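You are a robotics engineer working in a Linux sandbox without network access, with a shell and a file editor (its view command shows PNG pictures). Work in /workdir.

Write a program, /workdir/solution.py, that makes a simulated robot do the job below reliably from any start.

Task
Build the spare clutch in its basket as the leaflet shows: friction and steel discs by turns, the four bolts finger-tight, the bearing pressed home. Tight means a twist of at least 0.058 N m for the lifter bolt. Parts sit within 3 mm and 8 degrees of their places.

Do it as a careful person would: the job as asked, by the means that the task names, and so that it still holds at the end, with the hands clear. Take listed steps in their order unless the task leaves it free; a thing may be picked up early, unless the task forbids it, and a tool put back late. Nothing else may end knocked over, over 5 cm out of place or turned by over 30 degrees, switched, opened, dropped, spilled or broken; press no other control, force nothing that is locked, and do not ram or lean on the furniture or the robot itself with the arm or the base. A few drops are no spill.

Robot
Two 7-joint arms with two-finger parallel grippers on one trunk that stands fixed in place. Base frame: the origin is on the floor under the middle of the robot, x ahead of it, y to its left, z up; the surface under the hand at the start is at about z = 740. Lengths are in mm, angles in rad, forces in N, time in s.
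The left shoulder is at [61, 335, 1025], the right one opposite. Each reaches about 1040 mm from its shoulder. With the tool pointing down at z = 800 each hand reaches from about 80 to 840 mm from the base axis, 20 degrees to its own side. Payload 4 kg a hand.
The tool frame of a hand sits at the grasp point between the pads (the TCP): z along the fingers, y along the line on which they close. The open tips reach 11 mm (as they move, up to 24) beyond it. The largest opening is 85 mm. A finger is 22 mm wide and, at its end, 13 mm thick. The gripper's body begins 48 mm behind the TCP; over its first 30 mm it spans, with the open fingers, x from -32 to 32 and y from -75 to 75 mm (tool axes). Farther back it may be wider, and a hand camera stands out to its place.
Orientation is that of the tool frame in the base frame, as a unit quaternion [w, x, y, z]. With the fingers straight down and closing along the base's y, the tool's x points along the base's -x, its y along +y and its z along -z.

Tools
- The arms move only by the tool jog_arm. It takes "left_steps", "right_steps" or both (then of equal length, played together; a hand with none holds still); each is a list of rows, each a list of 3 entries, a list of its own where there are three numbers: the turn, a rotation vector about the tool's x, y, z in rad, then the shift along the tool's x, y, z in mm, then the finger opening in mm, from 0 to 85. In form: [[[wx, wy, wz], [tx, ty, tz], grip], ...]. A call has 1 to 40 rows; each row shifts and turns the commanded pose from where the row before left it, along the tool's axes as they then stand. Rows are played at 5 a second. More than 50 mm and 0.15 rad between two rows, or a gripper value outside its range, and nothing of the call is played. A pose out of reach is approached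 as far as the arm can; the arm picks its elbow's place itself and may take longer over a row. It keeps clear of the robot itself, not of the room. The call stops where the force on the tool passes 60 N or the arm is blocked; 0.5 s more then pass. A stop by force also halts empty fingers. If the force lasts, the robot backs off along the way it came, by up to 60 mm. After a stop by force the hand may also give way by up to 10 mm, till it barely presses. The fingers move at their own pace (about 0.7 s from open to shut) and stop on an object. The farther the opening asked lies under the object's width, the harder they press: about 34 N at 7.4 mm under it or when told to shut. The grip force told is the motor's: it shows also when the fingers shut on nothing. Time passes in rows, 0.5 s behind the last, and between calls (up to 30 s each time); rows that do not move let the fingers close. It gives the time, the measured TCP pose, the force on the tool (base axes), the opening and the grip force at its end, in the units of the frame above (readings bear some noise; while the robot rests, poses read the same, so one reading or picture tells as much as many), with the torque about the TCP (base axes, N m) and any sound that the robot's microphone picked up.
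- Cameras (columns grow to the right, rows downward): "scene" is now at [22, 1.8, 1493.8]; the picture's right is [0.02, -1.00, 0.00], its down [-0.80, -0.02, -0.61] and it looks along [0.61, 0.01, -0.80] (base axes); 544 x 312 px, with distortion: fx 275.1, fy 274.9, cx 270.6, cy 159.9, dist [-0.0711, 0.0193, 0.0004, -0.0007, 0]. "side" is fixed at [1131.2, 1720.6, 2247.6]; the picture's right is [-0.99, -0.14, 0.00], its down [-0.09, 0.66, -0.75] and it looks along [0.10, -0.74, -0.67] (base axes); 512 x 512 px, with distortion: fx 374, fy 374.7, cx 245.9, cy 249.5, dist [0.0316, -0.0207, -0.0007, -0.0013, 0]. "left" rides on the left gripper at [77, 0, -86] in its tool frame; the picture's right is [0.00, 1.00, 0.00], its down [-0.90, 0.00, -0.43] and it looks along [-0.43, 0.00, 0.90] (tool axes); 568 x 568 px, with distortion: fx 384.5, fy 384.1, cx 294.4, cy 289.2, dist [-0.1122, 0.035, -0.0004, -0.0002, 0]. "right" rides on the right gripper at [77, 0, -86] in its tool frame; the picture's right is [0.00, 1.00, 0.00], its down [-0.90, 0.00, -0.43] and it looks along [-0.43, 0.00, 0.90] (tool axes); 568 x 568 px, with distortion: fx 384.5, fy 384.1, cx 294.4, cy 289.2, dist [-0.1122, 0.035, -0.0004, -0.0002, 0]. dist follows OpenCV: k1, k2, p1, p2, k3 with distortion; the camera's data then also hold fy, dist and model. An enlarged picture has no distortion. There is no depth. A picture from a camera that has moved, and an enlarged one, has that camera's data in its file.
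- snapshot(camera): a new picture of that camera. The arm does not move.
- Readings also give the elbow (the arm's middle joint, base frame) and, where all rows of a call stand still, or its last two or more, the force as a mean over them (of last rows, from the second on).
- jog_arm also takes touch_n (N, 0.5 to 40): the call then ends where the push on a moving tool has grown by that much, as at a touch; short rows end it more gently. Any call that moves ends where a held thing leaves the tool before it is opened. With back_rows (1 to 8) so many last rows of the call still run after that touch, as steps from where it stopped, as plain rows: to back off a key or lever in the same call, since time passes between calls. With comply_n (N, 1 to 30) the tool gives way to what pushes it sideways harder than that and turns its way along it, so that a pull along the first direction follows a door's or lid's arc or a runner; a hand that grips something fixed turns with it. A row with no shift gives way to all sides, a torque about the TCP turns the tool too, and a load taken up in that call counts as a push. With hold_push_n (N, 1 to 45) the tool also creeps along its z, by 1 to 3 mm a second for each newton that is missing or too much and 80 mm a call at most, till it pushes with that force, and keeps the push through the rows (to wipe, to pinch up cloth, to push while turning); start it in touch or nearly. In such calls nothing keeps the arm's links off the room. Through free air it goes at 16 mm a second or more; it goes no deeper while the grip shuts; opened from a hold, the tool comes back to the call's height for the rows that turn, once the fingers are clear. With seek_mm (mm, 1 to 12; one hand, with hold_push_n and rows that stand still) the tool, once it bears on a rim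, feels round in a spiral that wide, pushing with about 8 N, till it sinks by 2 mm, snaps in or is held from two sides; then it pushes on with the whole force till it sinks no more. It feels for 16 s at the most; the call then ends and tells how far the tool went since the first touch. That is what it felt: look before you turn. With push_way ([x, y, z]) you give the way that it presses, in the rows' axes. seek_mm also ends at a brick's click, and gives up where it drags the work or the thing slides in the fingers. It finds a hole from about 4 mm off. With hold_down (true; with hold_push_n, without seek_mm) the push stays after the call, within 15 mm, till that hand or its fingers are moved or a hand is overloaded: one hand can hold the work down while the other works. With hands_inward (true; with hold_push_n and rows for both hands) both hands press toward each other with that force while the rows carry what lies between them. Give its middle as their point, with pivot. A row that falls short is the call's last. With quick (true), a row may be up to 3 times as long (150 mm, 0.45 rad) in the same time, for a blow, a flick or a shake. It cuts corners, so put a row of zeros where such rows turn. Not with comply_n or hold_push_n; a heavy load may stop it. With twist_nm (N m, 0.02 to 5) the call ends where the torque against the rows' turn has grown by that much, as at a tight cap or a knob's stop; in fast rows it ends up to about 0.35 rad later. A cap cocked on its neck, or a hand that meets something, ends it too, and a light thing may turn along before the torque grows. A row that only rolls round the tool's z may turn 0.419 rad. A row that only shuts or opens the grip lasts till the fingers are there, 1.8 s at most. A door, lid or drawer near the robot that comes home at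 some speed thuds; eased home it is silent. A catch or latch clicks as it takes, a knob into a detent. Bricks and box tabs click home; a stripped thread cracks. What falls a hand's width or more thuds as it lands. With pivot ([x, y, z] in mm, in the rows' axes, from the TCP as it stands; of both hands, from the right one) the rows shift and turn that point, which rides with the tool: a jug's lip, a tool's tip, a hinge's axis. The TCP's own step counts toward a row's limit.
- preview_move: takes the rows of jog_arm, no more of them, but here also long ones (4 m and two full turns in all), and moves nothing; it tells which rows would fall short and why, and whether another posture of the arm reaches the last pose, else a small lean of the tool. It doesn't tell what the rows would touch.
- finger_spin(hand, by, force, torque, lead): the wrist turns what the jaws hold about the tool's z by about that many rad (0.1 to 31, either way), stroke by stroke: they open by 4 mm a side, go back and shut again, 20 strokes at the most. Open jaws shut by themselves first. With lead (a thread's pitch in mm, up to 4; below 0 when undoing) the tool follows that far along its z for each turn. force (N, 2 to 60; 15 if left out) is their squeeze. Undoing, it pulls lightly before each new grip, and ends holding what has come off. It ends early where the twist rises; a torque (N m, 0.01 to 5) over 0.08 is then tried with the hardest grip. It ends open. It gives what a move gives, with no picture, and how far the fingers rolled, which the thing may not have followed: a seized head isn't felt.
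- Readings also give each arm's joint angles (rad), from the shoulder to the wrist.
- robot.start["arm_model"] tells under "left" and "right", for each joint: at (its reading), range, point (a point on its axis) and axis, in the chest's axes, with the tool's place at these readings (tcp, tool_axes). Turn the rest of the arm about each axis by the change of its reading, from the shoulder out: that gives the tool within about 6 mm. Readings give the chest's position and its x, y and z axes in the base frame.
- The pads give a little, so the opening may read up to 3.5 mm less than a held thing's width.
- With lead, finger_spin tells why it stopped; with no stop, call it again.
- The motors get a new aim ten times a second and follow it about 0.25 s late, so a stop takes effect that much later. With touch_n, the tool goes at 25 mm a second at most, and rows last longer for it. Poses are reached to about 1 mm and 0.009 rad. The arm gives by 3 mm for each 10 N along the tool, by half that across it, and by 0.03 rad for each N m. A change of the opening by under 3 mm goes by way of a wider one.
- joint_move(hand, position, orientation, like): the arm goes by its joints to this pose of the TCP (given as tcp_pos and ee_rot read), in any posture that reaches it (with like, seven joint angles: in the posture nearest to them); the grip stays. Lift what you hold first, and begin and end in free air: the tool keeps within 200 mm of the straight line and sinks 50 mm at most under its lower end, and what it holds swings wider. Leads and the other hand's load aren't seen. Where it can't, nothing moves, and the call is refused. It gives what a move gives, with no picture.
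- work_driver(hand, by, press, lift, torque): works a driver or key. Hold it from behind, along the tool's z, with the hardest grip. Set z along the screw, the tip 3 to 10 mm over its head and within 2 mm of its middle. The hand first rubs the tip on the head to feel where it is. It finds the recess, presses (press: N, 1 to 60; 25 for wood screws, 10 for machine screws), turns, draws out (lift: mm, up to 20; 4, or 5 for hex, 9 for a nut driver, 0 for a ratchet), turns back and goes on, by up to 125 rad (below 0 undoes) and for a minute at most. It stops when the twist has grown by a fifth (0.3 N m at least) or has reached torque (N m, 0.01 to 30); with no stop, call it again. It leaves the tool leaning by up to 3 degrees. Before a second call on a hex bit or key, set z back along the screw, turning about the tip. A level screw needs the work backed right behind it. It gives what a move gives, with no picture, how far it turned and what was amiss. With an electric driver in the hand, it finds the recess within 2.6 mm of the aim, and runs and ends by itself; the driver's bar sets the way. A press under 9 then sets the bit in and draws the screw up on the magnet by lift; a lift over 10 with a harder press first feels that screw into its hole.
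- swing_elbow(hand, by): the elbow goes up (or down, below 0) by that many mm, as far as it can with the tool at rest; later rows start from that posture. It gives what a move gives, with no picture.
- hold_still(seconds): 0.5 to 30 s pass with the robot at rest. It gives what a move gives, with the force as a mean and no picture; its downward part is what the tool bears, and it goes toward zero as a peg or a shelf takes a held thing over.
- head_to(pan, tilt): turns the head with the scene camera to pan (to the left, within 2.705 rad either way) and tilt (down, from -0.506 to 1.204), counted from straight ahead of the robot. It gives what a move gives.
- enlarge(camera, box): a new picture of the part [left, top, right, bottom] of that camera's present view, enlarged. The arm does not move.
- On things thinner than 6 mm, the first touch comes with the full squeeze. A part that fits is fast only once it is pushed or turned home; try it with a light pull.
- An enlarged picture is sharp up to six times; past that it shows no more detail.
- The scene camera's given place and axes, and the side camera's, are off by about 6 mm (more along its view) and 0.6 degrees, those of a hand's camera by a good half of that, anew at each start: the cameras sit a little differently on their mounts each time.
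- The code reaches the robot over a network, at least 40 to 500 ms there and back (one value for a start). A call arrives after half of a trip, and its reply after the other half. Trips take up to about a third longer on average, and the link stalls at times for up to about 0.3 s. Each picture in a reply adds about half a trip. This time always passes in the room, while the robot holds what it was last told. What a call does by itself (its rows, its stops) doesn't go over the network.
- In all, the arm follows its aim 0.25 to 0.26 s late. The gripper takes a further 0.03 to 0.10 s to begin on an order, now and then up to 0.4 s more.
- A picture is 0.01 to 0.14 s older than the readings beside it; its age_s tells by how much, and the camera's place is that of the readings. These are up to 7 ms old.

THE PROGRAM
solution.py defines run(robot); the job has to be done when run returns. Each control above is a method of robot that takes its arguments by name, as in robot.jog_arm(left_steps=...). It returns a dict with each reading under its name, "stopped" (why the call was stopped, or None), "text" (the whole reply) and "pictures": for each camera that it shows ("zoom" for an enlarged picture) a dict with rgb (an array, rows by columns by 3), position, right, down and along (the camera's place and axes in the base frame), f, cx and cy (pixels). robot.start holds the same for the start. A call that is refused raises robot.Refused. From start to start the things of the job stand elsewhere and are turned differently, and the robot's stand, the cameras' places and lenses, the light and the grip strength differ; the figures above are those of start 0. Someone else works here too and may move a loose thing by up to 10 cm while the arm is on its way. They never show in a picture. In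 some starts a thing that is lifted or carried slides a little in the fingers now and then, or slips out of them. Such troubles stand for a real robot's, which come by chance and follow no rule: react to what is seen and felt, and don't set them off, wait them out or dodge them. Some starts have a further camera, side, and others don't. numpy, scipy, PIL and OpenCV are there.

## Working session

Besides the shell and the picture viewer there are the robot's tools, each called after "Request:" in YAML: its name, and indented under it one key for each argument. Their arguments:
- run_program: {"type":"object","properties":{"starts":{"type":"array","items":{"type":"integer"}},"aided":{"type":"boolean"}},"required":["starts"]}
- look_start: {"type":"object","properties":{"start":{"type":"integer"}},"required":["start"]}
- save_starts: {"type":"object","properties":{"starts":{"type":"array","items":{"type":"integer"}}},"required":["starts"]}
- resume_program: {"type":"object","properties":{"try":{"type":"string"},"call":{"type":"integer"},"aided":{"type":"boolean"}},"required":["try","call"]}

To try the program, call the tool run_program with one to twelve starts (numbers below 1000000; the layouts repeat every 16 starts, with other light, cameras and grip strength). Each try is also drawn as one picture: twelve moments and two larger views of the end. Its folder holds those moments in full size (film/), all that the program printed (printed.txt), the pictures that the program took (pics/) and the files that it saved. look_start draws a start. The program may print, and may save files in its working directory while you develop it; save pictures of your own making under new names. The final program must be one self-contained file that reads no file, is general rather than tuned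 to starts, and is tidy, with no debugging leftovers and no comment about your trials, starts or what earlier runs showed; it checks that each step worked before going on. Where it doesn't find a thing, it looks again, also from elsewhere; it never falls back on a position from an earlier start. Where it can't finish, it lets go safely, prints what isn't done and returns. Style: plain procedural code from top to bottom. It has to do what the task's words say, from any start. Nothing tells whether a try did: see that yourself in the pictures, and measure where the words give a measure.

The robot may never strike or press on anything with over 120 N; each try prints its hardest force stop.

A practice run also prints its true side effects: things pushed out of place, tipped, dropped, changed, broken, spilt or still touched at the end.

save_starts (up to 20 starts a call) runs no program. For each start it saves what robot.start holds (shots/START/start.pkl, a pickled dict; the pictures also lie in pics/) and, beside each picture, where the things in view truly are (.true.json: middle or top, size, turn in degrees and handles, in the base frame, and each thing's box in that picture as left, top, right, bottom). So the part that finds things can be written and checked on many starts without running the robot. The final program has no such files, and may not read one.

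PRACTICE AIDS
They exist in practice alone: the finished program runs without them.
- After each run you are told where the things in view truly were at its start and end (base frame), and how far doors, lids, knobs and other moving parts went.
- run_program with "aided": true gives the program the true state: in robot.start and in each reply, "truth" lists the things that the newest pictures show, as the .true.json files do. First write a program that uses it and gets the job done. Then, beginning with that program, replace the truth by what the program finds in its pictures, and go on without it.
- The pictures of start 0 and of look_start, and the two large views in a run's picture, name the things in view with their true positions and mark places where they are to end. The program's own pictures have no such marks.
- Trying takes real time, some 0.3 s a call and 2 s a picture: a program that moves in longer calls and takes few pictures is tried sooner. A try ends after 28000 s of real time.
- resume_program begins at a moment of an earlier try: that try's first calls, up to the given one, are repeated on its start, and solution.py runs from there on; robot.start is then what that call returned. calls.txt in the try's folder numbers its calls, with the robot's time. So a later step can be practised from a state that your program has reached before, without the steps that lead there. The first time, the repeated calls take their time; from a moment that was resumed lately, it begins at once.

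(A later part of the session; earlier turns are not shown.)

```bash
cd /workdir && ls src tools && cat src/70_job.py
```

```text
src:
10_head.py
20_shapes.py
25_parts.py
30_vision.py
40_arm.py
50_look.py
55_find.py
60_grasp.py
70_job.py

tools:
base.py
bolttail.py
build.sh
collect.py
dbg.py
devtail.py
droptail.py
ed.py
fake.py
geo.py
hdr.py
kin.py
layouts.py
lg.sh
mont.py
replay.py
resume.sh
sv.py
testtail.py
tile.py
twisttail.py


# ---------------------------------------------------------------- the job

SEATED = 1.5, 1.5, 2, 0.04, 0.04, 0.06
TIGHT, STROKE = 0.058, 150
LIGHT, FIRM = (8, 0.04), (15, 2 * TIGHT)
DISCS = (FRICTION, 43), (STEEL, 46), (FRICTION, 47.6), (STEEL, 50.5), (FRICTION, 52)
STEPS = ('basket found', 'four-post plate set', 'discs stacked', 'clutch centre set', 'springs set',
         'lifter plate set', 'bolts set', 'bolts tight', 'bearing pressed home')


def in_seat(part, pose, seat):
    error = inverse(seat) @ pose
    turned = abs(wrapped(heading(error), part['period'])) if part['period'] in (45, 90) else 0
    return apart(pose, seat) < part['play'] and -3 < error[2, 3] < 2.5 and lean(error) < part['lean'] and turned < 5


def seated(part, base, offset):
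    """The part, if one of two close views shows it in its seat."""
    views, radius = [], part['shape']['radius']
    for slant in (25, 18):
        point = middle_of(part, base['pose'] @ offset)
        views.append(look(state['active'], point, max(radius + 20, 56), 175 + radius / 2, views, slant))
        follow(base, views[-1])
        seat = base['pose'] @ offset
        pose, support = best_turn(part, seat, views[-1:], SEATED, 5 if part is BOLT else 1)
        if support > part['sure'] and shows(part, pose, views) and in_seat(part, pose, seat):
            return dict(part=part, pose=pose, views=views[-1:])
    return None


def install(part, base, offset):
    """Fetches a part and sets it at this offset from the base, again and again until it sits there."""
    tried, thing, state['barred'] = [], None, {hand: [] for hand in HANDS}
    for attempt in range(14):
        thing, seat = thing or find(part, tried), base['pose'] @ offset
        if in_seat(part, thing['pose'], seat):
            state['built'].append(dict(part=part, pose=upright(thing['pose'], seat[2, 3])))
            return state['built'][-1]
        try:
            try:
                bolt = bolt_against(thing) if part is LIFTER and attempt < 3 else None
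                if bolt:
                    put_aside(pick(bolt, BOLT['grips']))
                else:
                    set_down(pick(thing, part['grips'], seat), base, offset)
            except NoGrip:
                put_aside(pick(thing, part['makeshifts']))
        except Trouble as trouble:
            print(f'Trying again: {trouble}.')
            recover()
        state['last'], thing = np.r_[tool_pose(state['active'])[:2, 3], state['bench'][2, 3] + 10], None
        if apart(shift(*state['last']), state['bench']) < 140:
            thing = seated(part, base, offset) or astray_on_clutch(part)
        if not thing:
            survey(state['last'], 380)
    raise Trouble(f'the {part["name"]} could not be put in')


def spin(hand, force, torque):
    """Spins the bolt between the open fingers down until the twist rises or they slip.  Returns the degrees turned."""
    rolled = 0
    for _ in range(4):
        reply = call('finger_spin', hand=hand, by=15, lead=1.0, force=force, torque=torque)
        rolled += float(reply['fingers rolled'])
        if reply['stopped']:
            break
    state['aim'][hand], state['grip'][hand] = tool_pose(hand), opening_of(hand)
    return np.degrees(rolled)


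def resting_twist(hand, readings):
    return np.mean([call('hold_still', seconds=0.6)[hand + '_moment'][2] for _ in range(readings)])


def snug(hand):
    """Turns the bolt on in small steps.  Returns the degrees until it was tight, or inf if it is not.

    It is tight once it holds against the resting fingers with well over the twist asked for, or pries them apart,
    which takes more than that twist too.
    """
    shut_on(hand, BOLT['grips'][0])
    enough = np.clip(0.0038 * state['now'][hand + '_grasp_force'], 1.3 * TIGHT, 2.2 * TIGHT)
    for turned in range(6, STROKE + 1, 6):
        jog(hand, state['aim'][hand] @ turn('z', 6))
        if resting_twist(hand, 1) > enough - 0.03 and resting_twist(hand, 4) > enough or opening_of(hand) > 10.85:
            return turned
    return np.inf


def stroke_start(hand, bolt, hold):
    """Of the tool's poses on the flats of the bolt's head, the one that leaves the wrist most room to turn on."""
    tools = np.array([bolt['pose'] @ hold @ turn('z', yaw) for yaw in range(0, 360, 15)])
    costs = efforts(hand, tools, hand_balls(BOLT['grips'][0]['opening']), obstacles(hand, but=bolt), 55)
    costs += 100 * barred(hand, tools)
    return tools[min(range(0, 24, 4), key=lambda first: np.roll(costs, -first)[:STROKE // 15 + 1].max())]


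def work_bolt(bolt, lifter, work, *settings):
    """Sets the fingers round the bolt's head and works it.  Returns the degrees turned, or inf if it is not home."""
    hole = min((shift(x, y, -2.7) for x, y in POSTS), key=lambda hole: apart(bolt['pose'], lifter['pose'] @ hole))

    def measure(view, spread):
        follow(lifter, view)
        home = lifter['pose'] @ hole
        start = placed(bolt['pose'], np.r_[home[:2, 3], bolt['pose'][2, 3]])
        pose, support = best_turn(BOLT, start, [view], spread)
        proud = pose[2, 3] - home[2, 3]
        bolt['pose'] = shift(*home[:2, 3], home[2, 3] + np.clip(proud, 0, 7)) @ turn('z', heading(pose))
        return proud if support > 0.35 else np.inf

    for _ in range(4):
        try:
            hand, grip, hold = choose_grip(bolt, BOLT['grips'][:1])
            hold = inverse(bolt['pose']) @ stroke_start(hand, bolt, hold)
            measure(hover(hand, bolt, grip, hold, 55), (1, 1, 0.5, 0.04, 0.04, 0.2))
            tool = stroke_start(hand, bolt, hold)
            travel(hand, lifted(tool, 30))
            close_in(hand, tool)
        except Trouble as trouble:
            print(f'Trying again: {trouble}.')
            continue
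        turned = work(hand, *settings)
        level = bolt['pose'][2, 3] - (STROKE if np.isinf(turned) else turned) / 360
        bolt['pose'] = upright(bolt['pose'], max(level, (lifter['pose'] @ hole)[2, 3]))
        open_to(hand, 20)
        rise(hand, 50)
        proud = measure(picture_of(hand, middle_of(BOLT, bolt['pose']), 55), (0.4, 0.4, 2, 0.01, 0.01, 0.2))
        return turned if proud < 1.8 else np.inf
    raise Trouble('the fingers do not get at a bolt')


def tighten(bolts, lifter):
    """Runs all the bolts in lightly, and only then tightens them, round after round until none goes any further."""
    turns = [work_bolt(bolt, lifter, spin, *LIGHT) for bolt in bolts]
    for _ in range(5):
        for bolt in compress(bolts, np.isinf(turns)):
            work_bolt(bolt, lifter, spin, *FIRM)
        turns = [work_bolt(bolt, lifter, snug) for bolt in bolts]
        if max(turns) < 25:
            break
    if np.isinf(turns).any():
        raise Trouble('a bolt does not come tight')


def true_up(lifter, wanted):
    """Shifts and turns the lifter plate back to where it is wanted, if it has been pushed from there."""
    holes = np.c_[POSTS, np.zeros(4)]
    for _ in range(3):
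        if np.linalg.norm(moved(wanted, holes) - moved(lifter['pose'], holes), axis=1).max() < 2.8:
            return
        try:
            hand, grip, hold = choose_grip(lifter, LIFTER['grips'][:1])
            follow(lifter, hover(hand, lifter, grip, hold))
            close_in(hand, lifter['pose'] @ hold)
            shut_on(hand, grip)
            held = inverse(state['aim'][hand]) @ lifter['pose']
            jog(hand, wanted @ inverse(held), pace=1.5, touch_n=15, twist_nm=1.0)
            move_clutch(upright(state['aim'][hand] @ held, wanted[2, 3]) @ inverse(lifter['pose']))
            let_go(hand, grip['release'])
            rise(hand, 50)
            follow(lifter, picture_of(hand, middle_of(LIFTER, lifter['pose']), 55))
        except Trouble as trouble:
            print(f'Trying again: {trouble}.')
            recover()


def press_home(bearing, lifter):
    """Presses the bearing into the lifter plate with the shut fingertips until it sits on the pocket's floor."""
    press = grips((0, 0, 0), [shift(z=8)], (0,))[0]
    for force in (30, 38, 45):
        bearing['pose'] = lifter['pose'] @ shift(z=3)
        hand, _, hold = choose_grip(bearing, [press])
        follow(lifter, hover(hand, bearing, press, hold, 55))
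        close_in(hand, lifted(bearing['pose'] @ hold, 3))
        bear_down(hand, force, 10)
        proud = tool_pose(hand)[2, 3] - (bearing['pose'] @ hold)[2, 3]
        rise(hand, 30)
        open_to(hand, 50)
        if proud < 1.2 and seated(BEARING, lifter, shift(z=3)):
            return
    raise Trouble('the bearing does not go home')


def begin(robot):
    start = robot.start
    chest = shift(*start['chest position'])
    chest[:3, :3] = Rotation.from_matrix(np.transpose(start['chest axes'])).as_matrix()
    state.update(robot=robot, now=dict(start), model=start['arm_model'], chest=chest, whole=start['pictures'],
                 mount={}, held={}, things=[], hints=[], active='right', release=40, done=0,
                 bias={hand: np.zeros(3) for hand in HANDS}, barred={hand: [] for hand in HANDS})
    state['aim'] = {hand: tool_pose(hand) for hand in HANDS}
    state['grip'] = {hand: opening_of(hand) for hand in HANDS}


def assemble():
    basket = locate_basket()
    for hand in HANDS:
        calibrate(hand)
        for point in tiles(hand, 240):
            survey(point, 380)
    state['done'] = 1
    plate = install(PLATE, basket, shift(z=38))
    state['done'] = 2
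    for disc, level in DISCS:
        install(disc, basket, shift(z=level))
    state['done'] = 3
    follow(plate, look('right', middle_of(PLATE, plate['pose']), 60, 190))
    centre = install(CENTRE, plate, shift(z=6))
    core = dict(part=CORE, pose=centre['pose'])
    state['built'].append(core)
    state['done'] = 4
    for x, y in POSTS:
        install(SPRING, core, shift(x, y, 3.5))
    state['done'] = 5
    lifter = install(LIFTER, core, shift(z=30.7))
    state['done'] = 6
    over_posts, bolts = lifter['pose'], []
    for x, y in POSTS:
        true_up(lifter, over_posts)
        bolts.append(install(BOLT, lifter, shift(x, y, 1.7)))
    state['done'] = 7
    tighten(bolts[::2] + bolts[1::2], lifter)
    true_up(lifter, placed(state['bench'], lifter['pose'][:3, 3]))
    state['done'] = 8
    press_home(install(BEARING, lifter, shift(z=5)), lifter)
    state['done'] = 9


def run(robot):
    begin(robot)
    try:
        assemble()
        print('The clutch is built.')
    except (Trouble, robot.Refused) as trouble:
        print(f'Stopped: {trouble}. Not done: {", ".join(STEPS[state["done"]:])}.')
    try:
        if 'bench' in state:
            recover()
            park(state['active'])
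    except (Trouble, robot.Refused) as trouble:
        print(f'The hand is not back at rest: {trouble}.')
```

```bash
cd /workdir && cat tools/devtail.py && cat tools/build.sh && cat out/ty2.py
```

```text
# ================= development only
import pickle as _pk, time as _tm, traceback as _tb, io as _io, base64 as _b64, zlib as _zl, builtins as _bi
np.set_printoptions(precision=2,suppress=True,linewidth=200)
_LOG=open('log.txt','w'); _N=[0,0]; TRUTH={}; RESUME=None
_KINDS=dict(BASKET=BASKET,PLATE=PLATE,FRICTION=FRICTION,STEEL=STEEL,CENTRE=CENTRE,CORE=CORE,SPRING=SPRING,LIFTER=LIFTER,BOLT=BOLT,BEARING=BEARING)
def kind(part): return next((k for k,v in _KINDS.items() if v is part),'?')
def log(*a): _bi.print(*a,file=_LOG,flush=True)
_PN=[0]
def print(*a):
    log('PRINT',*a); _PN[0]+=1
    if _PN[0]<6 or str(a[0]).startswith(('Stopped','The clutch','The hand')): _bi.print('%.0f'%state['now']['time_s'],*a)
def ps(P): return '(%.1f %.1f %.1f h%.1f l%.1f)'%(*P[:3,3],heading(P) if P[2,2]>0 else heading(P@DOWN),lean(P))
def pt(P): return '(%.1f %.1f %.1f h%.0f l%.1f)'%(*P[:3,3],heading(P@DOWN),180-lean(P))
_TN=dict(PLATE='four-post',FRICTION='friction',STEEL='steel',CENTRE='centre',CORE='centre',SPRING='spring',LIFTER='lifter plate',BOLT='bolt',BEARING='bearing',BASKET='basket')
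def tr(part,pose):
    c=[t for t in TRUTH.get('last') or [] if _TN[kind(part)] in t['name']]
    if not c: return ''
    m=middle_of(part,pose); t=min(c,key=lambda t:np.linalg.norm(m-t['centre']))
    return 'T[%s z%s y%s t%s]'%(np.round(m-t['centre'],1)[:2],t['foot_top_z'],t['yaw'],t['tilt'])
_call=call
def call(control,**a):
    _N[0]+=1
    try: r=_call(control,**a)
    except Exception as e:
        log('  ',_N[0],control,'EXC',e); raise
    h=a.get('hand') or a.get('camera') or ('left' if 'left_steps' in a else 'right')
    if h in HANDS and control not in('enlarge','hold_still') or r.get('heard'):
        e=''
        if control=='joint_move': e=' e%s'%(np.array(r[h+'_tcp_pos'])-a['position']).round(1)+(' DQ%.2f'%np.abs(angles_of(h)-a['like']).max() if np.abs(angles_of(h)-a['like']).max()>0.1 else '')
        log('    %d %.0f %s %s %s w%.1f/%.0f F%s%s %s %s %s'%(_N[0],r['time_s'],{'jog_arm':'jog','joint_move':'jm'}.get(control,control),h[0],pt(tool_pose(h)),r[h+'_grip_width'],r[h+'_grasp_force'],np.array(r[h+'_force']).round(0).astype(int),e,('STOP '+r['stopped'][:130].split(';')[0]) if r['stopped'] else '',('HEARD %s'%r['heard']) if r.get('heard') else '',('rolled %s/%s M%s'%(r.get('fingers rolled'),r.get('strokes'),r[h+'_moment'])) if control=='finger_spin' else ''))
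        if 'hold_push_n' in a or (control=='finger_spin' and r['stopped']): log('    EXTRA',{k:v for k,v in r.items() if k not in state['robot'].start and k not in('text','pictures','truth')},r['stopped'])
    T=r.get('truth')
    if T: TRUTH['last']=T['things'] if isinstance(T,dict) else T
    if 'pictures' in r and r['pictures']: TRUTH['pic']=r['pictures']
    return r
class _P(_pk.Pickler):
    def persistent_id(s,o):
        if isinstance(o,dict):
            if 'image' in o and 'lens' in o: return 'view'
            for k,v in _KINDS.items():
                if v is o: return k
        if o is state.get('robot'): return 'view'
class _U(_pk.Unpickler):
    def persistent_load(s,k): return _KINDS.get(k)
def dumps(o):
    b=_io.BytesIO(); _P(b,4).dump(o); return b.getvalue()
def loads(b): return _U(_io.BytesIO(b)).load()
def small_state():
    s={k:v for k,v in state.items() if k not in('now','whole')}
    s['now']={k:v for k,v in state['now'].items() if k not in('pictures','truth','text','arm_model')}
    s['whole']={h:dict(state['whole'][h],rgb=np.zeros(state['whole'][h]['rgb'].shape[:2]+(0,))) for h in HANDS}
    return s
_picture_of=picture_of
def picture_of(hand,point,radius):
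    v=_picture_of(hand,point,radius); _N[1]+=1; v['n']=_N[1]
    p=dict(TRUTH['pic']['zoom']); rgb=p.pop('rgb'); cv2.imwrite('v%03d.png'%_N[1],rgb[:,:,::-1],[cv2.IMWRITE_PNG_COMPRESSION,1])
    open('v%03d.pkl'%_N[1],'wb').write(dumps(dict(pic=p,hand=hand,tool=v['tool'],opening=v['opening'],point=point,radius=radius,truth=TRUTH.get('last'),state=small_state(),by=[f.name for f in _tb.extract_stack() if f.name not in('w','picture_of')][-3:])))
    log('    %d pic v%03d'%(_N[0],_N[1])); return v
_DEPTH=[0]; _RET=[]; _POS=[0]; _QUIET=[0]
def _wrap(name,before=None,after=None,top=False,quiet=False):
    f=globals().get(name)
    if f is None: return
    def w(*a,**k):
        outer=top and _DEPTH[0]==0
        if outer:
            _POS[0]+=1
            if _POS[0]<=len(_RET): return _RET[_POS[0]-1]
            if name not in('survey','look','follow','locate_basket'):
                open('ck%04d.pkl'%_N[0],'wb').write(dumps((small_state(),_RET,_N)))
                log('== call %d t%.0f cpu%.0f %s %s'%(_N[0],state['now']['time_s'],_tm.process_time(),name,kind(a[0]) if name=='install' else ''))
        if before and not _QUIET[0]: log('  '+name,before(*a,**k))
        _DEPTH[0]+=top; _QUIET[0]+=quiet
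        try: r=f(*a,**k)
        except Trouble as e:
            if not getattr(e,'seen',0): e.seen=1; log('  TROUBLE in',name,e)
            raise
        finally: _DEPTH[0]-=top; _QUIET[0]-=quiet
        if after and not _QUIET[0]: log('  '+name,'->',after(r,*a,**k))
        if outer: _RET.append(r)
        return r
    globals()[name]=w
def _g(grip): return 'w%.0f c%.1f'%(grip['width'],grip['cost'])
_wrap('calibrate',after=lambda r,h:(h,ps(state['bench']),state['mount'][h][:3,3],state['bias'][h]),top=True)
_wrap('solve_mount',after=lambda r,*a:'%s %.2f'%(ps(r[1]),r[2]))
_wrap('locate_basket',after=lambda r,*a:ps(r['pose']),top=True)
_wrap('survey',top=True)
_wrap('notice',quiet=True,after=lambda r,v,*a,**k:' '.join('%s%s%.2f'%(kind(t['part'])[:3],ps(t['pose']),t['merit']) for t in state['things'] if t['views'][0] is v)+' | %d'%len(state['things'])+' hints '+' '.join('%s(%.0f %.0f)%.2f'%(kind(t['part'])[:3],*t['pose'][:2,3],t['merit']) for t in state['hints'] if t['views'][0] is v))
_wrap('find',after=lambda r,p,*a,**k:'%s %s %s'%(kind(p),ps(r['pose']),tr(p,r['pose'])))
_wrap('closer',quiet=True,after=lambda r,p,*a,**k:'%s %s %.2f %s'%(kind(p),ps(r[0]),r[1],tr(p,r[0])))
_wrap('best_turn',quiet=True,after=lambda r,p,*a,**k:'%s %s %.2f %s'%(kind(p),ps(r[0]),r[1],tr(p,r[0])))
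_wrap('refine',after=lambda r,p,q,*a,**k:'%s %s from %s %.2f %s'%(kind(p),ps(r[0]),ps(q),r[1],tr(p,r[0])))
_wrap('likeness',after=lambda r,p,*a,**k:'%s %.2f'%(kind(p),r))
_wrap('choose_grip',after=lambda r,t,*a,**k:'%s %s %s'%(r[0],_g(r[1]),pt(t['pose']@r[2])))
_HS=[]
_fit_edges=fit_edges
def fit_edges(*a,**k):
    r=_fit_edges(*a,**k); _HS.append(r); del _HS[:-40]; return r
def _hb(h,v): _HS.clear(); return ps(v['tool']@state['held'][h]['in hand'])
def _ha(r,h,v):
    P=v['tool']@state['held'][h]['in hand']; return '%s %s %s'%(ps(P),' '.join('%s%.2f'%(np.r_[m[:3],np.degrees(m[3:6])].round(1),s[0]) for m,s in _HS[:2]+sorted(_HS[2:],key=lambda f:-f[1][0])[:1]),tr(state['held'][h]['part'],P))
_wrap('check_hold',before=_hb,after=_ha)
_wrap('pick',after=lambda r,*a,**k:r)
_wrap('set_down'); _wrap('line_up',after=lambda r,*a:pt(r))
_wrap('hunt',quiet=True,after=lambda r,p,*a,**k:'%s %s %.2f %s'%(kind(p),ps(r[0]),r[1],tr(p,r[0])) if r[0] is not None else None)
_wrap('put_aside',before=lambda h:h)
_wrap('seated',after=lambda r,p,b,o,*a,**k:('%s %s seat %s in=%s %s'%(kind(p),ps(r['pose']),ps(b['pose']@o),in_seat(p,r['pose'],b['pose']@o),tr(p,r['pose'])) if r else None))
_wrap('snug',after=lambda r,h:'SNUG %s F%.0f w%.1f q7 %.2f'%(r,state['now'][h+'_grasp_force'],opening_of(h),angles_of(h)[6])); _wrap('spin',after=lambda r,h,*a:'SPIN %.0f %s'%(r,a)); _wrap('resting_twist',after=lambda r,h,n:'%d %.3f'%(n,r))
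for _n in ('install','work_bolt','true_up','press_home','final_check'): _wrap(_n,top=True)
for _n in ('travel','recover','close_in','size_up'): _wrap(_n)
_wrap('look',top=True); _wrap('follow',top=True)
_begin=begin
def begin(robot):
    if RESUME is None: return _begin(robot)
    s,ret,n=loads(_zl.decompress(_b64.b64decode(RESUME)))
    state.update(s); state['robot']=robot; state['built']=[t for t in state['built'] if t['part'] is not CORE]
    state['now'].update({k:v for k,v in robot.start.items()}); _RET[:]=ret; _N[:]=n
_run=run
def run(robot):
    try: _run(robot)
    except Exception: log(_tb.format_exc()); _bi.print(_tb.format_exc()[-600:])
    log('END',state['now']['time_s'],state['now'].get('hardest press of base, trunk or arm so far'),'cpu',_tm.process_time())
#!/bin/sh
cd /workdir; cat src/[1-8]*.py "$@" > solution.py; python -m py_compile solution.py
import sys,glob,re; sys.path.insert(0,'/workdir/tools'); import dbg, numpy as np
m=dbg.load()
for run in sys.argv[1:]:
    L=open(run+'/log.txt').read().split('\n'); k=''; seq=[]
    for l in L:
        if l.startswith('== call'): k=l.split()[5]
        if k in('tighten',) and ' pic v' in l: seq.append(l.split()[-1])
    H={}
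    for v in seq:
        T=dbg.loads(m,run+'/'+v+'.pkl')['truth']; lif=[t for t in T if 'lifter plate' in t['name']]
        if not lif: continue
        lif=lif[0]
        for t in T:
            if 'bolt' in t['name'] and t['centre'][2]>815:
                H.setdefault((int(t['centre'][0]>lif['centre'][0]),int(t['centre'][1]>lif['centre'][1])),[]).append((t['centre'][2],t['yaw']-lif['yaw']))
    print(run[-8:],end=' ')
    for q in ((1,1),(0,0),(0,1),(1,0)):
        h=H.get(q)
        if not h: continue
        y0=[y for z,y in h if z>825]
        if not y0: continue
        out=[]
        for z,y in h:
            d=(y0[-1]-y)%360
            if z<825 and (not out or abs(d-out[-1])>2): out.append(int(d))
        print('| %d%d'%q,'%-22s'%' '.join(map(str,out)),end='')
    print()
```

```bash
cd /workdir && cat src/60_grasp.py
```

```text
# ---------------------------------------------------------------- taking and setting

ASIDES = np.vstack([[0, 0], [0, 0], circle(1.3, corners=6)[[0, 3, 1, 4, 2, 5]], circle(2.6, corners=9)])


def turns_of(part):
    """The turns about its axis with which the part fits its seat."""
    return np.array([turn('z', yaw) for yaw in range(0, 360, 15 if part is BOLT else part['period'])])


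def alike_poses(part, pose):
    """All the poses in which the part would look as it does in this one.

    A round part that leans, and a bolt, which rolls as it is squeezed, count as turned so that their y is level.
    """
    if part['period'] in (15, 60) and 15 < lean(pose) < 165:
        pose = pose @ turn('z', np.degrees(np.arctan2(pose[2, 1], pose[2, 0])))
    ends = [pose, pose @ shift(z=part['shape']['height']) @ DOWN][:1 + ('two_ended' in part)]
    return np.array([end @ turn('z', yaw) for end in ends for yaw in range(0, 360, part['period'])])


def seating_efforts(hand, part, grip, tools, around):
    """What the tool poses that seat the part cost, where letting go from lower down is worth more."""
    tools = np.vstack([lifted(tools, part['drop']), lifted(tools, max(part['drop'] - 14, 0))])
    high, low = efforts(hand, tools, hand_balls(grip['release']), around, 55).reshape(2, -1)
    return np.minimum(high + 10, low) + 100 * barred(hand, tools[:len(low)])


def choose_grip(thing, grips, seat=None):
    """The hand, the one of the grips and the tool's pose on the part that suit the thing as it lies, and its seat."""
    part, least, choice = thing['part'], np.inf, None
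    first, poses = hand_for(thing['pose'][:3, 3]), alike_poses(part, thing['pose'])
    for hand in sorted(HANDS, key=lambda hand: hand != first):
        around = obstacles(hand, but=thing)
        for grip in sorted(grips, key=lambda grip: grip['cost']):
            cost = grip['cost'] + 30 * (hand != first)
            if cost > least:
                break
            tools = poses @ grip['tool']
            tools = tools[np.abs(tools[:, 2, 1]) < 0.6]
            if not len(tools) or lean(thing['pose']) > grip['steepest']:
                continue
            balls = np.vstack([hand_balls(grip['opening']), hand_balls(grip['width'])])
            taking = efforts(hand, tools, balls, around, 55)
            taking += np.minimum(0.3 * np.hypot(*(tools - tool_pose(hand))[:, :2, 3].T), 5)
            taking += 80 * np.maximum(np.abs(tools[:, 2, 1]) - 0.2, 0) + 100 * barred(hand, tools)
            if seat is not None and cost + taking.min() < least:
                cost += seating_efforts(hand, part, grip, seat @ turns_of(part) @ grip['tool'], around).min()
            if cost + taking.min() < least:
                least, choice = cost + taking.min(), (hand, grip, inverse(thing['pose']) @ tools[taking.argmin()])
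    if not choice:
        raise NoGrip(f'no hand can get at the {part["name"]}')
    return choice


def open_to(hand, opening):
    if state['grip'][hand] != opening:
        jog(hand, opening=opening)


def shut_on(hand, grip):
    """Shuts the fingers by stages, so that they meet the part slowly."""
    stages = [grip['width'] + 5, grip['width'] + 1.5, grip['width'] - 2.5, 0]
    call('jog_arm', **{hand + '_steps': [[[0, 0, 0], [0, 0, 0], float(opening)] for opening in stages]})
    state['grip'][hand], state['release'] = 0, grip['opening']


def hover(hand, thing, grip, hold, frame=0):
    """Brings the open hand over the thing and takes a picture of it, at least frame in radius."""
    travel(hand, lifted(thing['pose'] @ hold, 45))
    open_to(hand, grip['opening'])
    return picture_of(hand, middle_of(thing['part'], thing['pose']), max(thing['part']['shape']['radius'] + 14, frame))


def size_up(thing, grips, seat):
    """Hovers over the thing and measures it until the hand stands ready for the grip that suits it best."""
    part = thing['part']
    hand, grip, hold = choose_grip(thing, grips, seat)
    for _ in range(3):
        views, planned = thing['views'] + [hover(hand, thing, grip, hold)], thing['pose'] @ hold
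        pose, support = best_turn(part, thing['pose'], views, UPRIGHT if lean(thing['pose']) < 1 else FREE, 3)
        if support < 0.36:
            raise Trouble(f'the {part["name"]} is not where it was')
        thing['pose'], hovering = pose, hand
        hand, grip, hold = choose_grip(thing, grips, seat)
        change = inverse(planned) @ pose @ hold
        if hand == hovering and np.linalg.norm(change[:3, 3]) < 25 and np.linalg.norm(rotation_vector(change)) < 0.7:
            open_to(hand, grip['opening'])
            return hand, grip, hold
    raise Trouble(f'the {part["name"]} looks different each time')


def close_in(hand, goal):
    """Lowers the fingers straight down to the goal, feeling their way; near the table, till they touch it."""
    settle(hand, placed(goal, np.r_[goal[:2, 3], max(state['aim'][hand][2, 3], goal[2, 3] + 15)]))
    if jog(hand, lifted(goal, 5), pace=4.5, touch_n=6):
        raise Trouble('the fingers have met something')
    if lowest(goal, hand_balls(opening_of(hand))) < 1.6:
        jog(hand, lifted(goal, -3), pace=1, touch_n=3)
    elif jog(hand, goal, pace=1.5, touch_n=4):
        rise(hand, 0.4)
    elif apart(tool_pose(hand), goal) > 0.7:
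        settle(hand, goal)


def pick(thing, grips, seat=None):
    """Takes hold of the thing by one of the grips, so that it can be set in the seat.  Returns the hand."""
    hand, grip, hold = size_up(thing, grips, seat)
    close_in(hand, thing['pose'] @ hold)
    shut_on(hand, grip)
    width = opening_of(hand)
    if width < 2 or seat is not None and abs(width - grip['width']) > 3:
        state['barred'][hand].append(tool_pose(hand))
        raise Trouble(f'the fingers hold {width:.0f} mm instead of {grip["width"]:.0f} mm')
    x, _, z = (inverse(tool_pose(hand)) @ thing['pose'] @ hold)[:3, 3]
    forget(thing)
    state['held'][hand] = {'part': thing['part'], 'grip': grip, 'in hand': shift(x, 0, z) @ inverse(grip['tool'])}
    return hand


def holding(hand):
    return hand in state['held'] and opening_of(hand) > 2


def put_aside(hand):
    """Lays the held part on a free place of the table, near the robot and as nearly upright as can be."""
    held, around = state['held'][hand], obstacles(hand)
    part, handy = held['part'], shift(450, 120 if hand == 'left' else -200)
    room = ring(range(0, int(part['shape']['radius']) + 30, 8), [8], 16)
    spots = np.array([state['bench'] @ shift(x, y) for x in range(-70, 200, 30) for y in range(-450, 451, 30)])
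    spots = spots[clearances(spots, np.c_[room, np.full(len(room), 6)], around).min(1) > 0]
    poses = [spot @ lie @ turn('z', yaw) for spot in sorted(spots, key=lambda spot: apart(spot, handy))[:20:4]
             for yaw in range(0, 360, 30) for lie in part['lies'][::2] + part.get('props', [])]
    if not poses:
        raise Trouble(f'there is no room for the {part["name"]}')
    tools = lifted(np.array(poses), 10) @ inverse(held['in hand'])
    costs = efforts(hand, tools, hand_balls(state['release']), around, 55)
    costs += [0.3 * (lean(pose) + 180 - lean(tool)) + pose[2, 3] for pose, tool in zip(poses, tools)]
    travel_to_best(hand, tools, costs)
    lay_down(hand)


def lay_down(hand):
    """Lowers the hand until it or what it holds touches something, and lets go."""
    height = state['aim'][hand][2, 3] - state['bench'][2, 3]
    jog(hand, lifted(state['aim'][hand], -height), pace=3, touch_n=4)
    let_go(hand, state['release'])


def check_hold(hand, view):
    """Finds how the held part sits between the fingers by now.

    One view hardly tells how far off a small part is, so such a part is taken to have slid straight down, if that fits.
    """
    held = state['held'][hand]
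    part, (down_x, _, down_z) = held['part'], -view['tool'][2, :3]
    pads = shift(z=tip_reach(opening_of(hand)) - 3) @ turn('y', np.degrees(np.arctan2(down_x, down_z)))

    def fitted(spread, start=0, doubt=0.0, spin=0):
        def in_hand(move):
            return pads @ screw(move) @ inverse(pads) @ held['in hand'] @ turn('z', spin)

        def in_camera(move, view):
            return inverse(camera_of(view)) @ view['tool'] @ in_hand(move)

        move, support = fit_edges(part['shape'], [view], in_camera, np.array(spread), np.geomspace(2.5, 0.35, 7), start)
        return in_hand(move) @ turn('z', -spin), support[0] - doubt

    fits = [fitted((0.8, 0.7, 1.5, 0.02, 0.03, 0.03), spin=spin) for spin in ((0, 20, 40) if part is BOLT else (0,))]
    wider = [(3, 0.58, 0.08)] if part['shape']['radius'] > 20 else [(0.7, 0.58, 0.14), (3, 0.4, 0.14)]
    for aside, enough, doubt in wider:
        if best_of(fits)[1] < enough:
            fits += [fitted((aside, 0.7, 5, 0.07, 0.2, 0.1), np.array([x * aside, 0, z, 0, tilt, 0]), doubt)
                     for x in (-1.3, 0, 1.3) for z in (-3, 1, 5) for tilt in (-0.2, 0, 0.2)]
    in_hand, support = best_of(fits)
    if support < 0.33 or opening_of(hand) < held['grip']['width'] - 4:
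        raise Trouble(f'the {part["name"]} has slipped')
    held['in hand'] = in_hand


def upright(pose, level):
    return shift(*pose[:2, 3], level) @ turn('z', heading(pose))


def follow(base, view):
    """Measures again where the base lies and how it is turned; all that is on the shaft goes with it."""
    if base['part'] is BASKET:
        return
    pose, support = refine(base['part'], base['pose'], [view], (0.7, 0.7, 0.3, 0.002, 0.002, 0.06), 2)
    if support < 0.42 and base['part'] is not PLATE:
        turned, better = best_turn(base['part'], base['pose'], [view], (3, 3, 0.3, 0.002, 0.002, 0.1), 12)
        if better > max(support + 0.12, 0.45):
            pose, support = turned, better
    if support > 0.3:
        move_clutch(upright(pose, base['pose'][2, 3]) @ inverse(base['pose']))


def move_clutch(change):
    for thing in state['built'][1:]:
        thing['pose'] = change @ thing['pose']


def line_up(hand, base, offset):
    """Brings the held part over its seat and measures both.  Returns the tool's pose that would seat it."""
    held = state['held'][hand]
    part, radius = held['part'], held['part']['shape']['radius']
    goal = base['pose'] @ offset @ inverse(held['in hand'])
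    for _ in range(3):
        travel(hand, goal)
        middle = middle_of(part, tool_pose(hand) @ held['in hand'])
        view = picture_of(hand, middle - [0, 0, 8 * (radius < 20)], max(radius + 18, 52))
        check_hold(hand, view)
        if radius < 40:
            hide(view, moved(view['tool'] @ held['in hand'], hull_of(part, 1)))
            follow(base, view)
        planned, goal = goal, base['pose'] @ offset @ inverse(held['in hand'])
        if np.abs(goal - planned)[:3, 3].max() < 5 and np.linalg.norm(rotation_vector(inverse(planned) @ goal)) < 0.1:
            return goal
    raise Trouble(f'the {part["name"]} does not keep still in the fingers')


def set_down(hand, base, offset):
    """Lowers the held part into its seat, which lies at this offset from the base, and lets go of it there.

    A part that catches feels for its way or comes down again a little aside.  A bolt does only the latter,
    as it would drag the loose lifter plate off the springs.
    """
    held, around = state['held'][hand], obstacles(hand)
    part, grip = held['part'], held['grip']
    offsets, balls = offset @ turns_of(part), hand_balls(grip['release'])
    costs = seating_efforts(hand, part, grip, base['pose'] @ offsets @ grip['tool'], around)
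    offset = offsets[travel_to_best(hand, base['pose'] @ offsets @ inverse(held['in hand']), costs)]
    entry = part['entry'] - (inverse(state['bench']) @ base['pose'] @ offset)[2, 3]
    for attempt, aside in enumerate(ASIDES):
        goal = shift(*aside) @ line_up(hand, base, offset)
        heights = np.arange(0, part['drop'] + 0.1, 0.25)
        free = clearances(np.array([lifted(goal, height) for height in heights]), balls, around).min(1) > 0.7
        early = max(heights[free.argmax()] if free.any() else part['drop'], min(entry - 6, part['drop'] - 14))
        settle(hand, lifted(goal, max(entry, early) + 5))
        touched = jog(hand, lifted(goal, early if early else -2.5), pace=1.5, touch_n=5)
        if not holding(hand):
            raise Trouble(f'the {part["name"]} has slipped')
        caught = touched and tool_pose(hand)[2, 3] - goal[2, 3] > part['drop'] + 2
        if caught and part is not BOLT and attempt % 2 == 0:
            bear_down(hand, 8, 3, seek_mm=3)
        proud = tool_pose(hand)[2, 3] - goal[2, 3]
        if proud < part['drop'] + 2:
            if touched and early:
                rise(hand, max(early - proud, 0.8))
            let_go(hand, grip['release'])
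            return
    raise Trouble(f'the {part["name"]} does not go into its seat')


def let_go(hand, opening):
    state['held'].pop(hand, None)
    jog(hand, opening=opening)


def recover():
    """After trouble: lays down what the hand at work still holds, and leaves its fingers open."""
    hand = state['active']
    if hand in state['held']:
        call('hold_still', seconds=1)
    try:
        if holding(hand):
            put_aside(hand)
    except Trouble as trouble:
        print(f'Letting go here: {trouble}.')
        if holding(hand):
            lay_down(hand)
    if state['grip'][hand] == 0:
        let_go(hand, state['release'])
```

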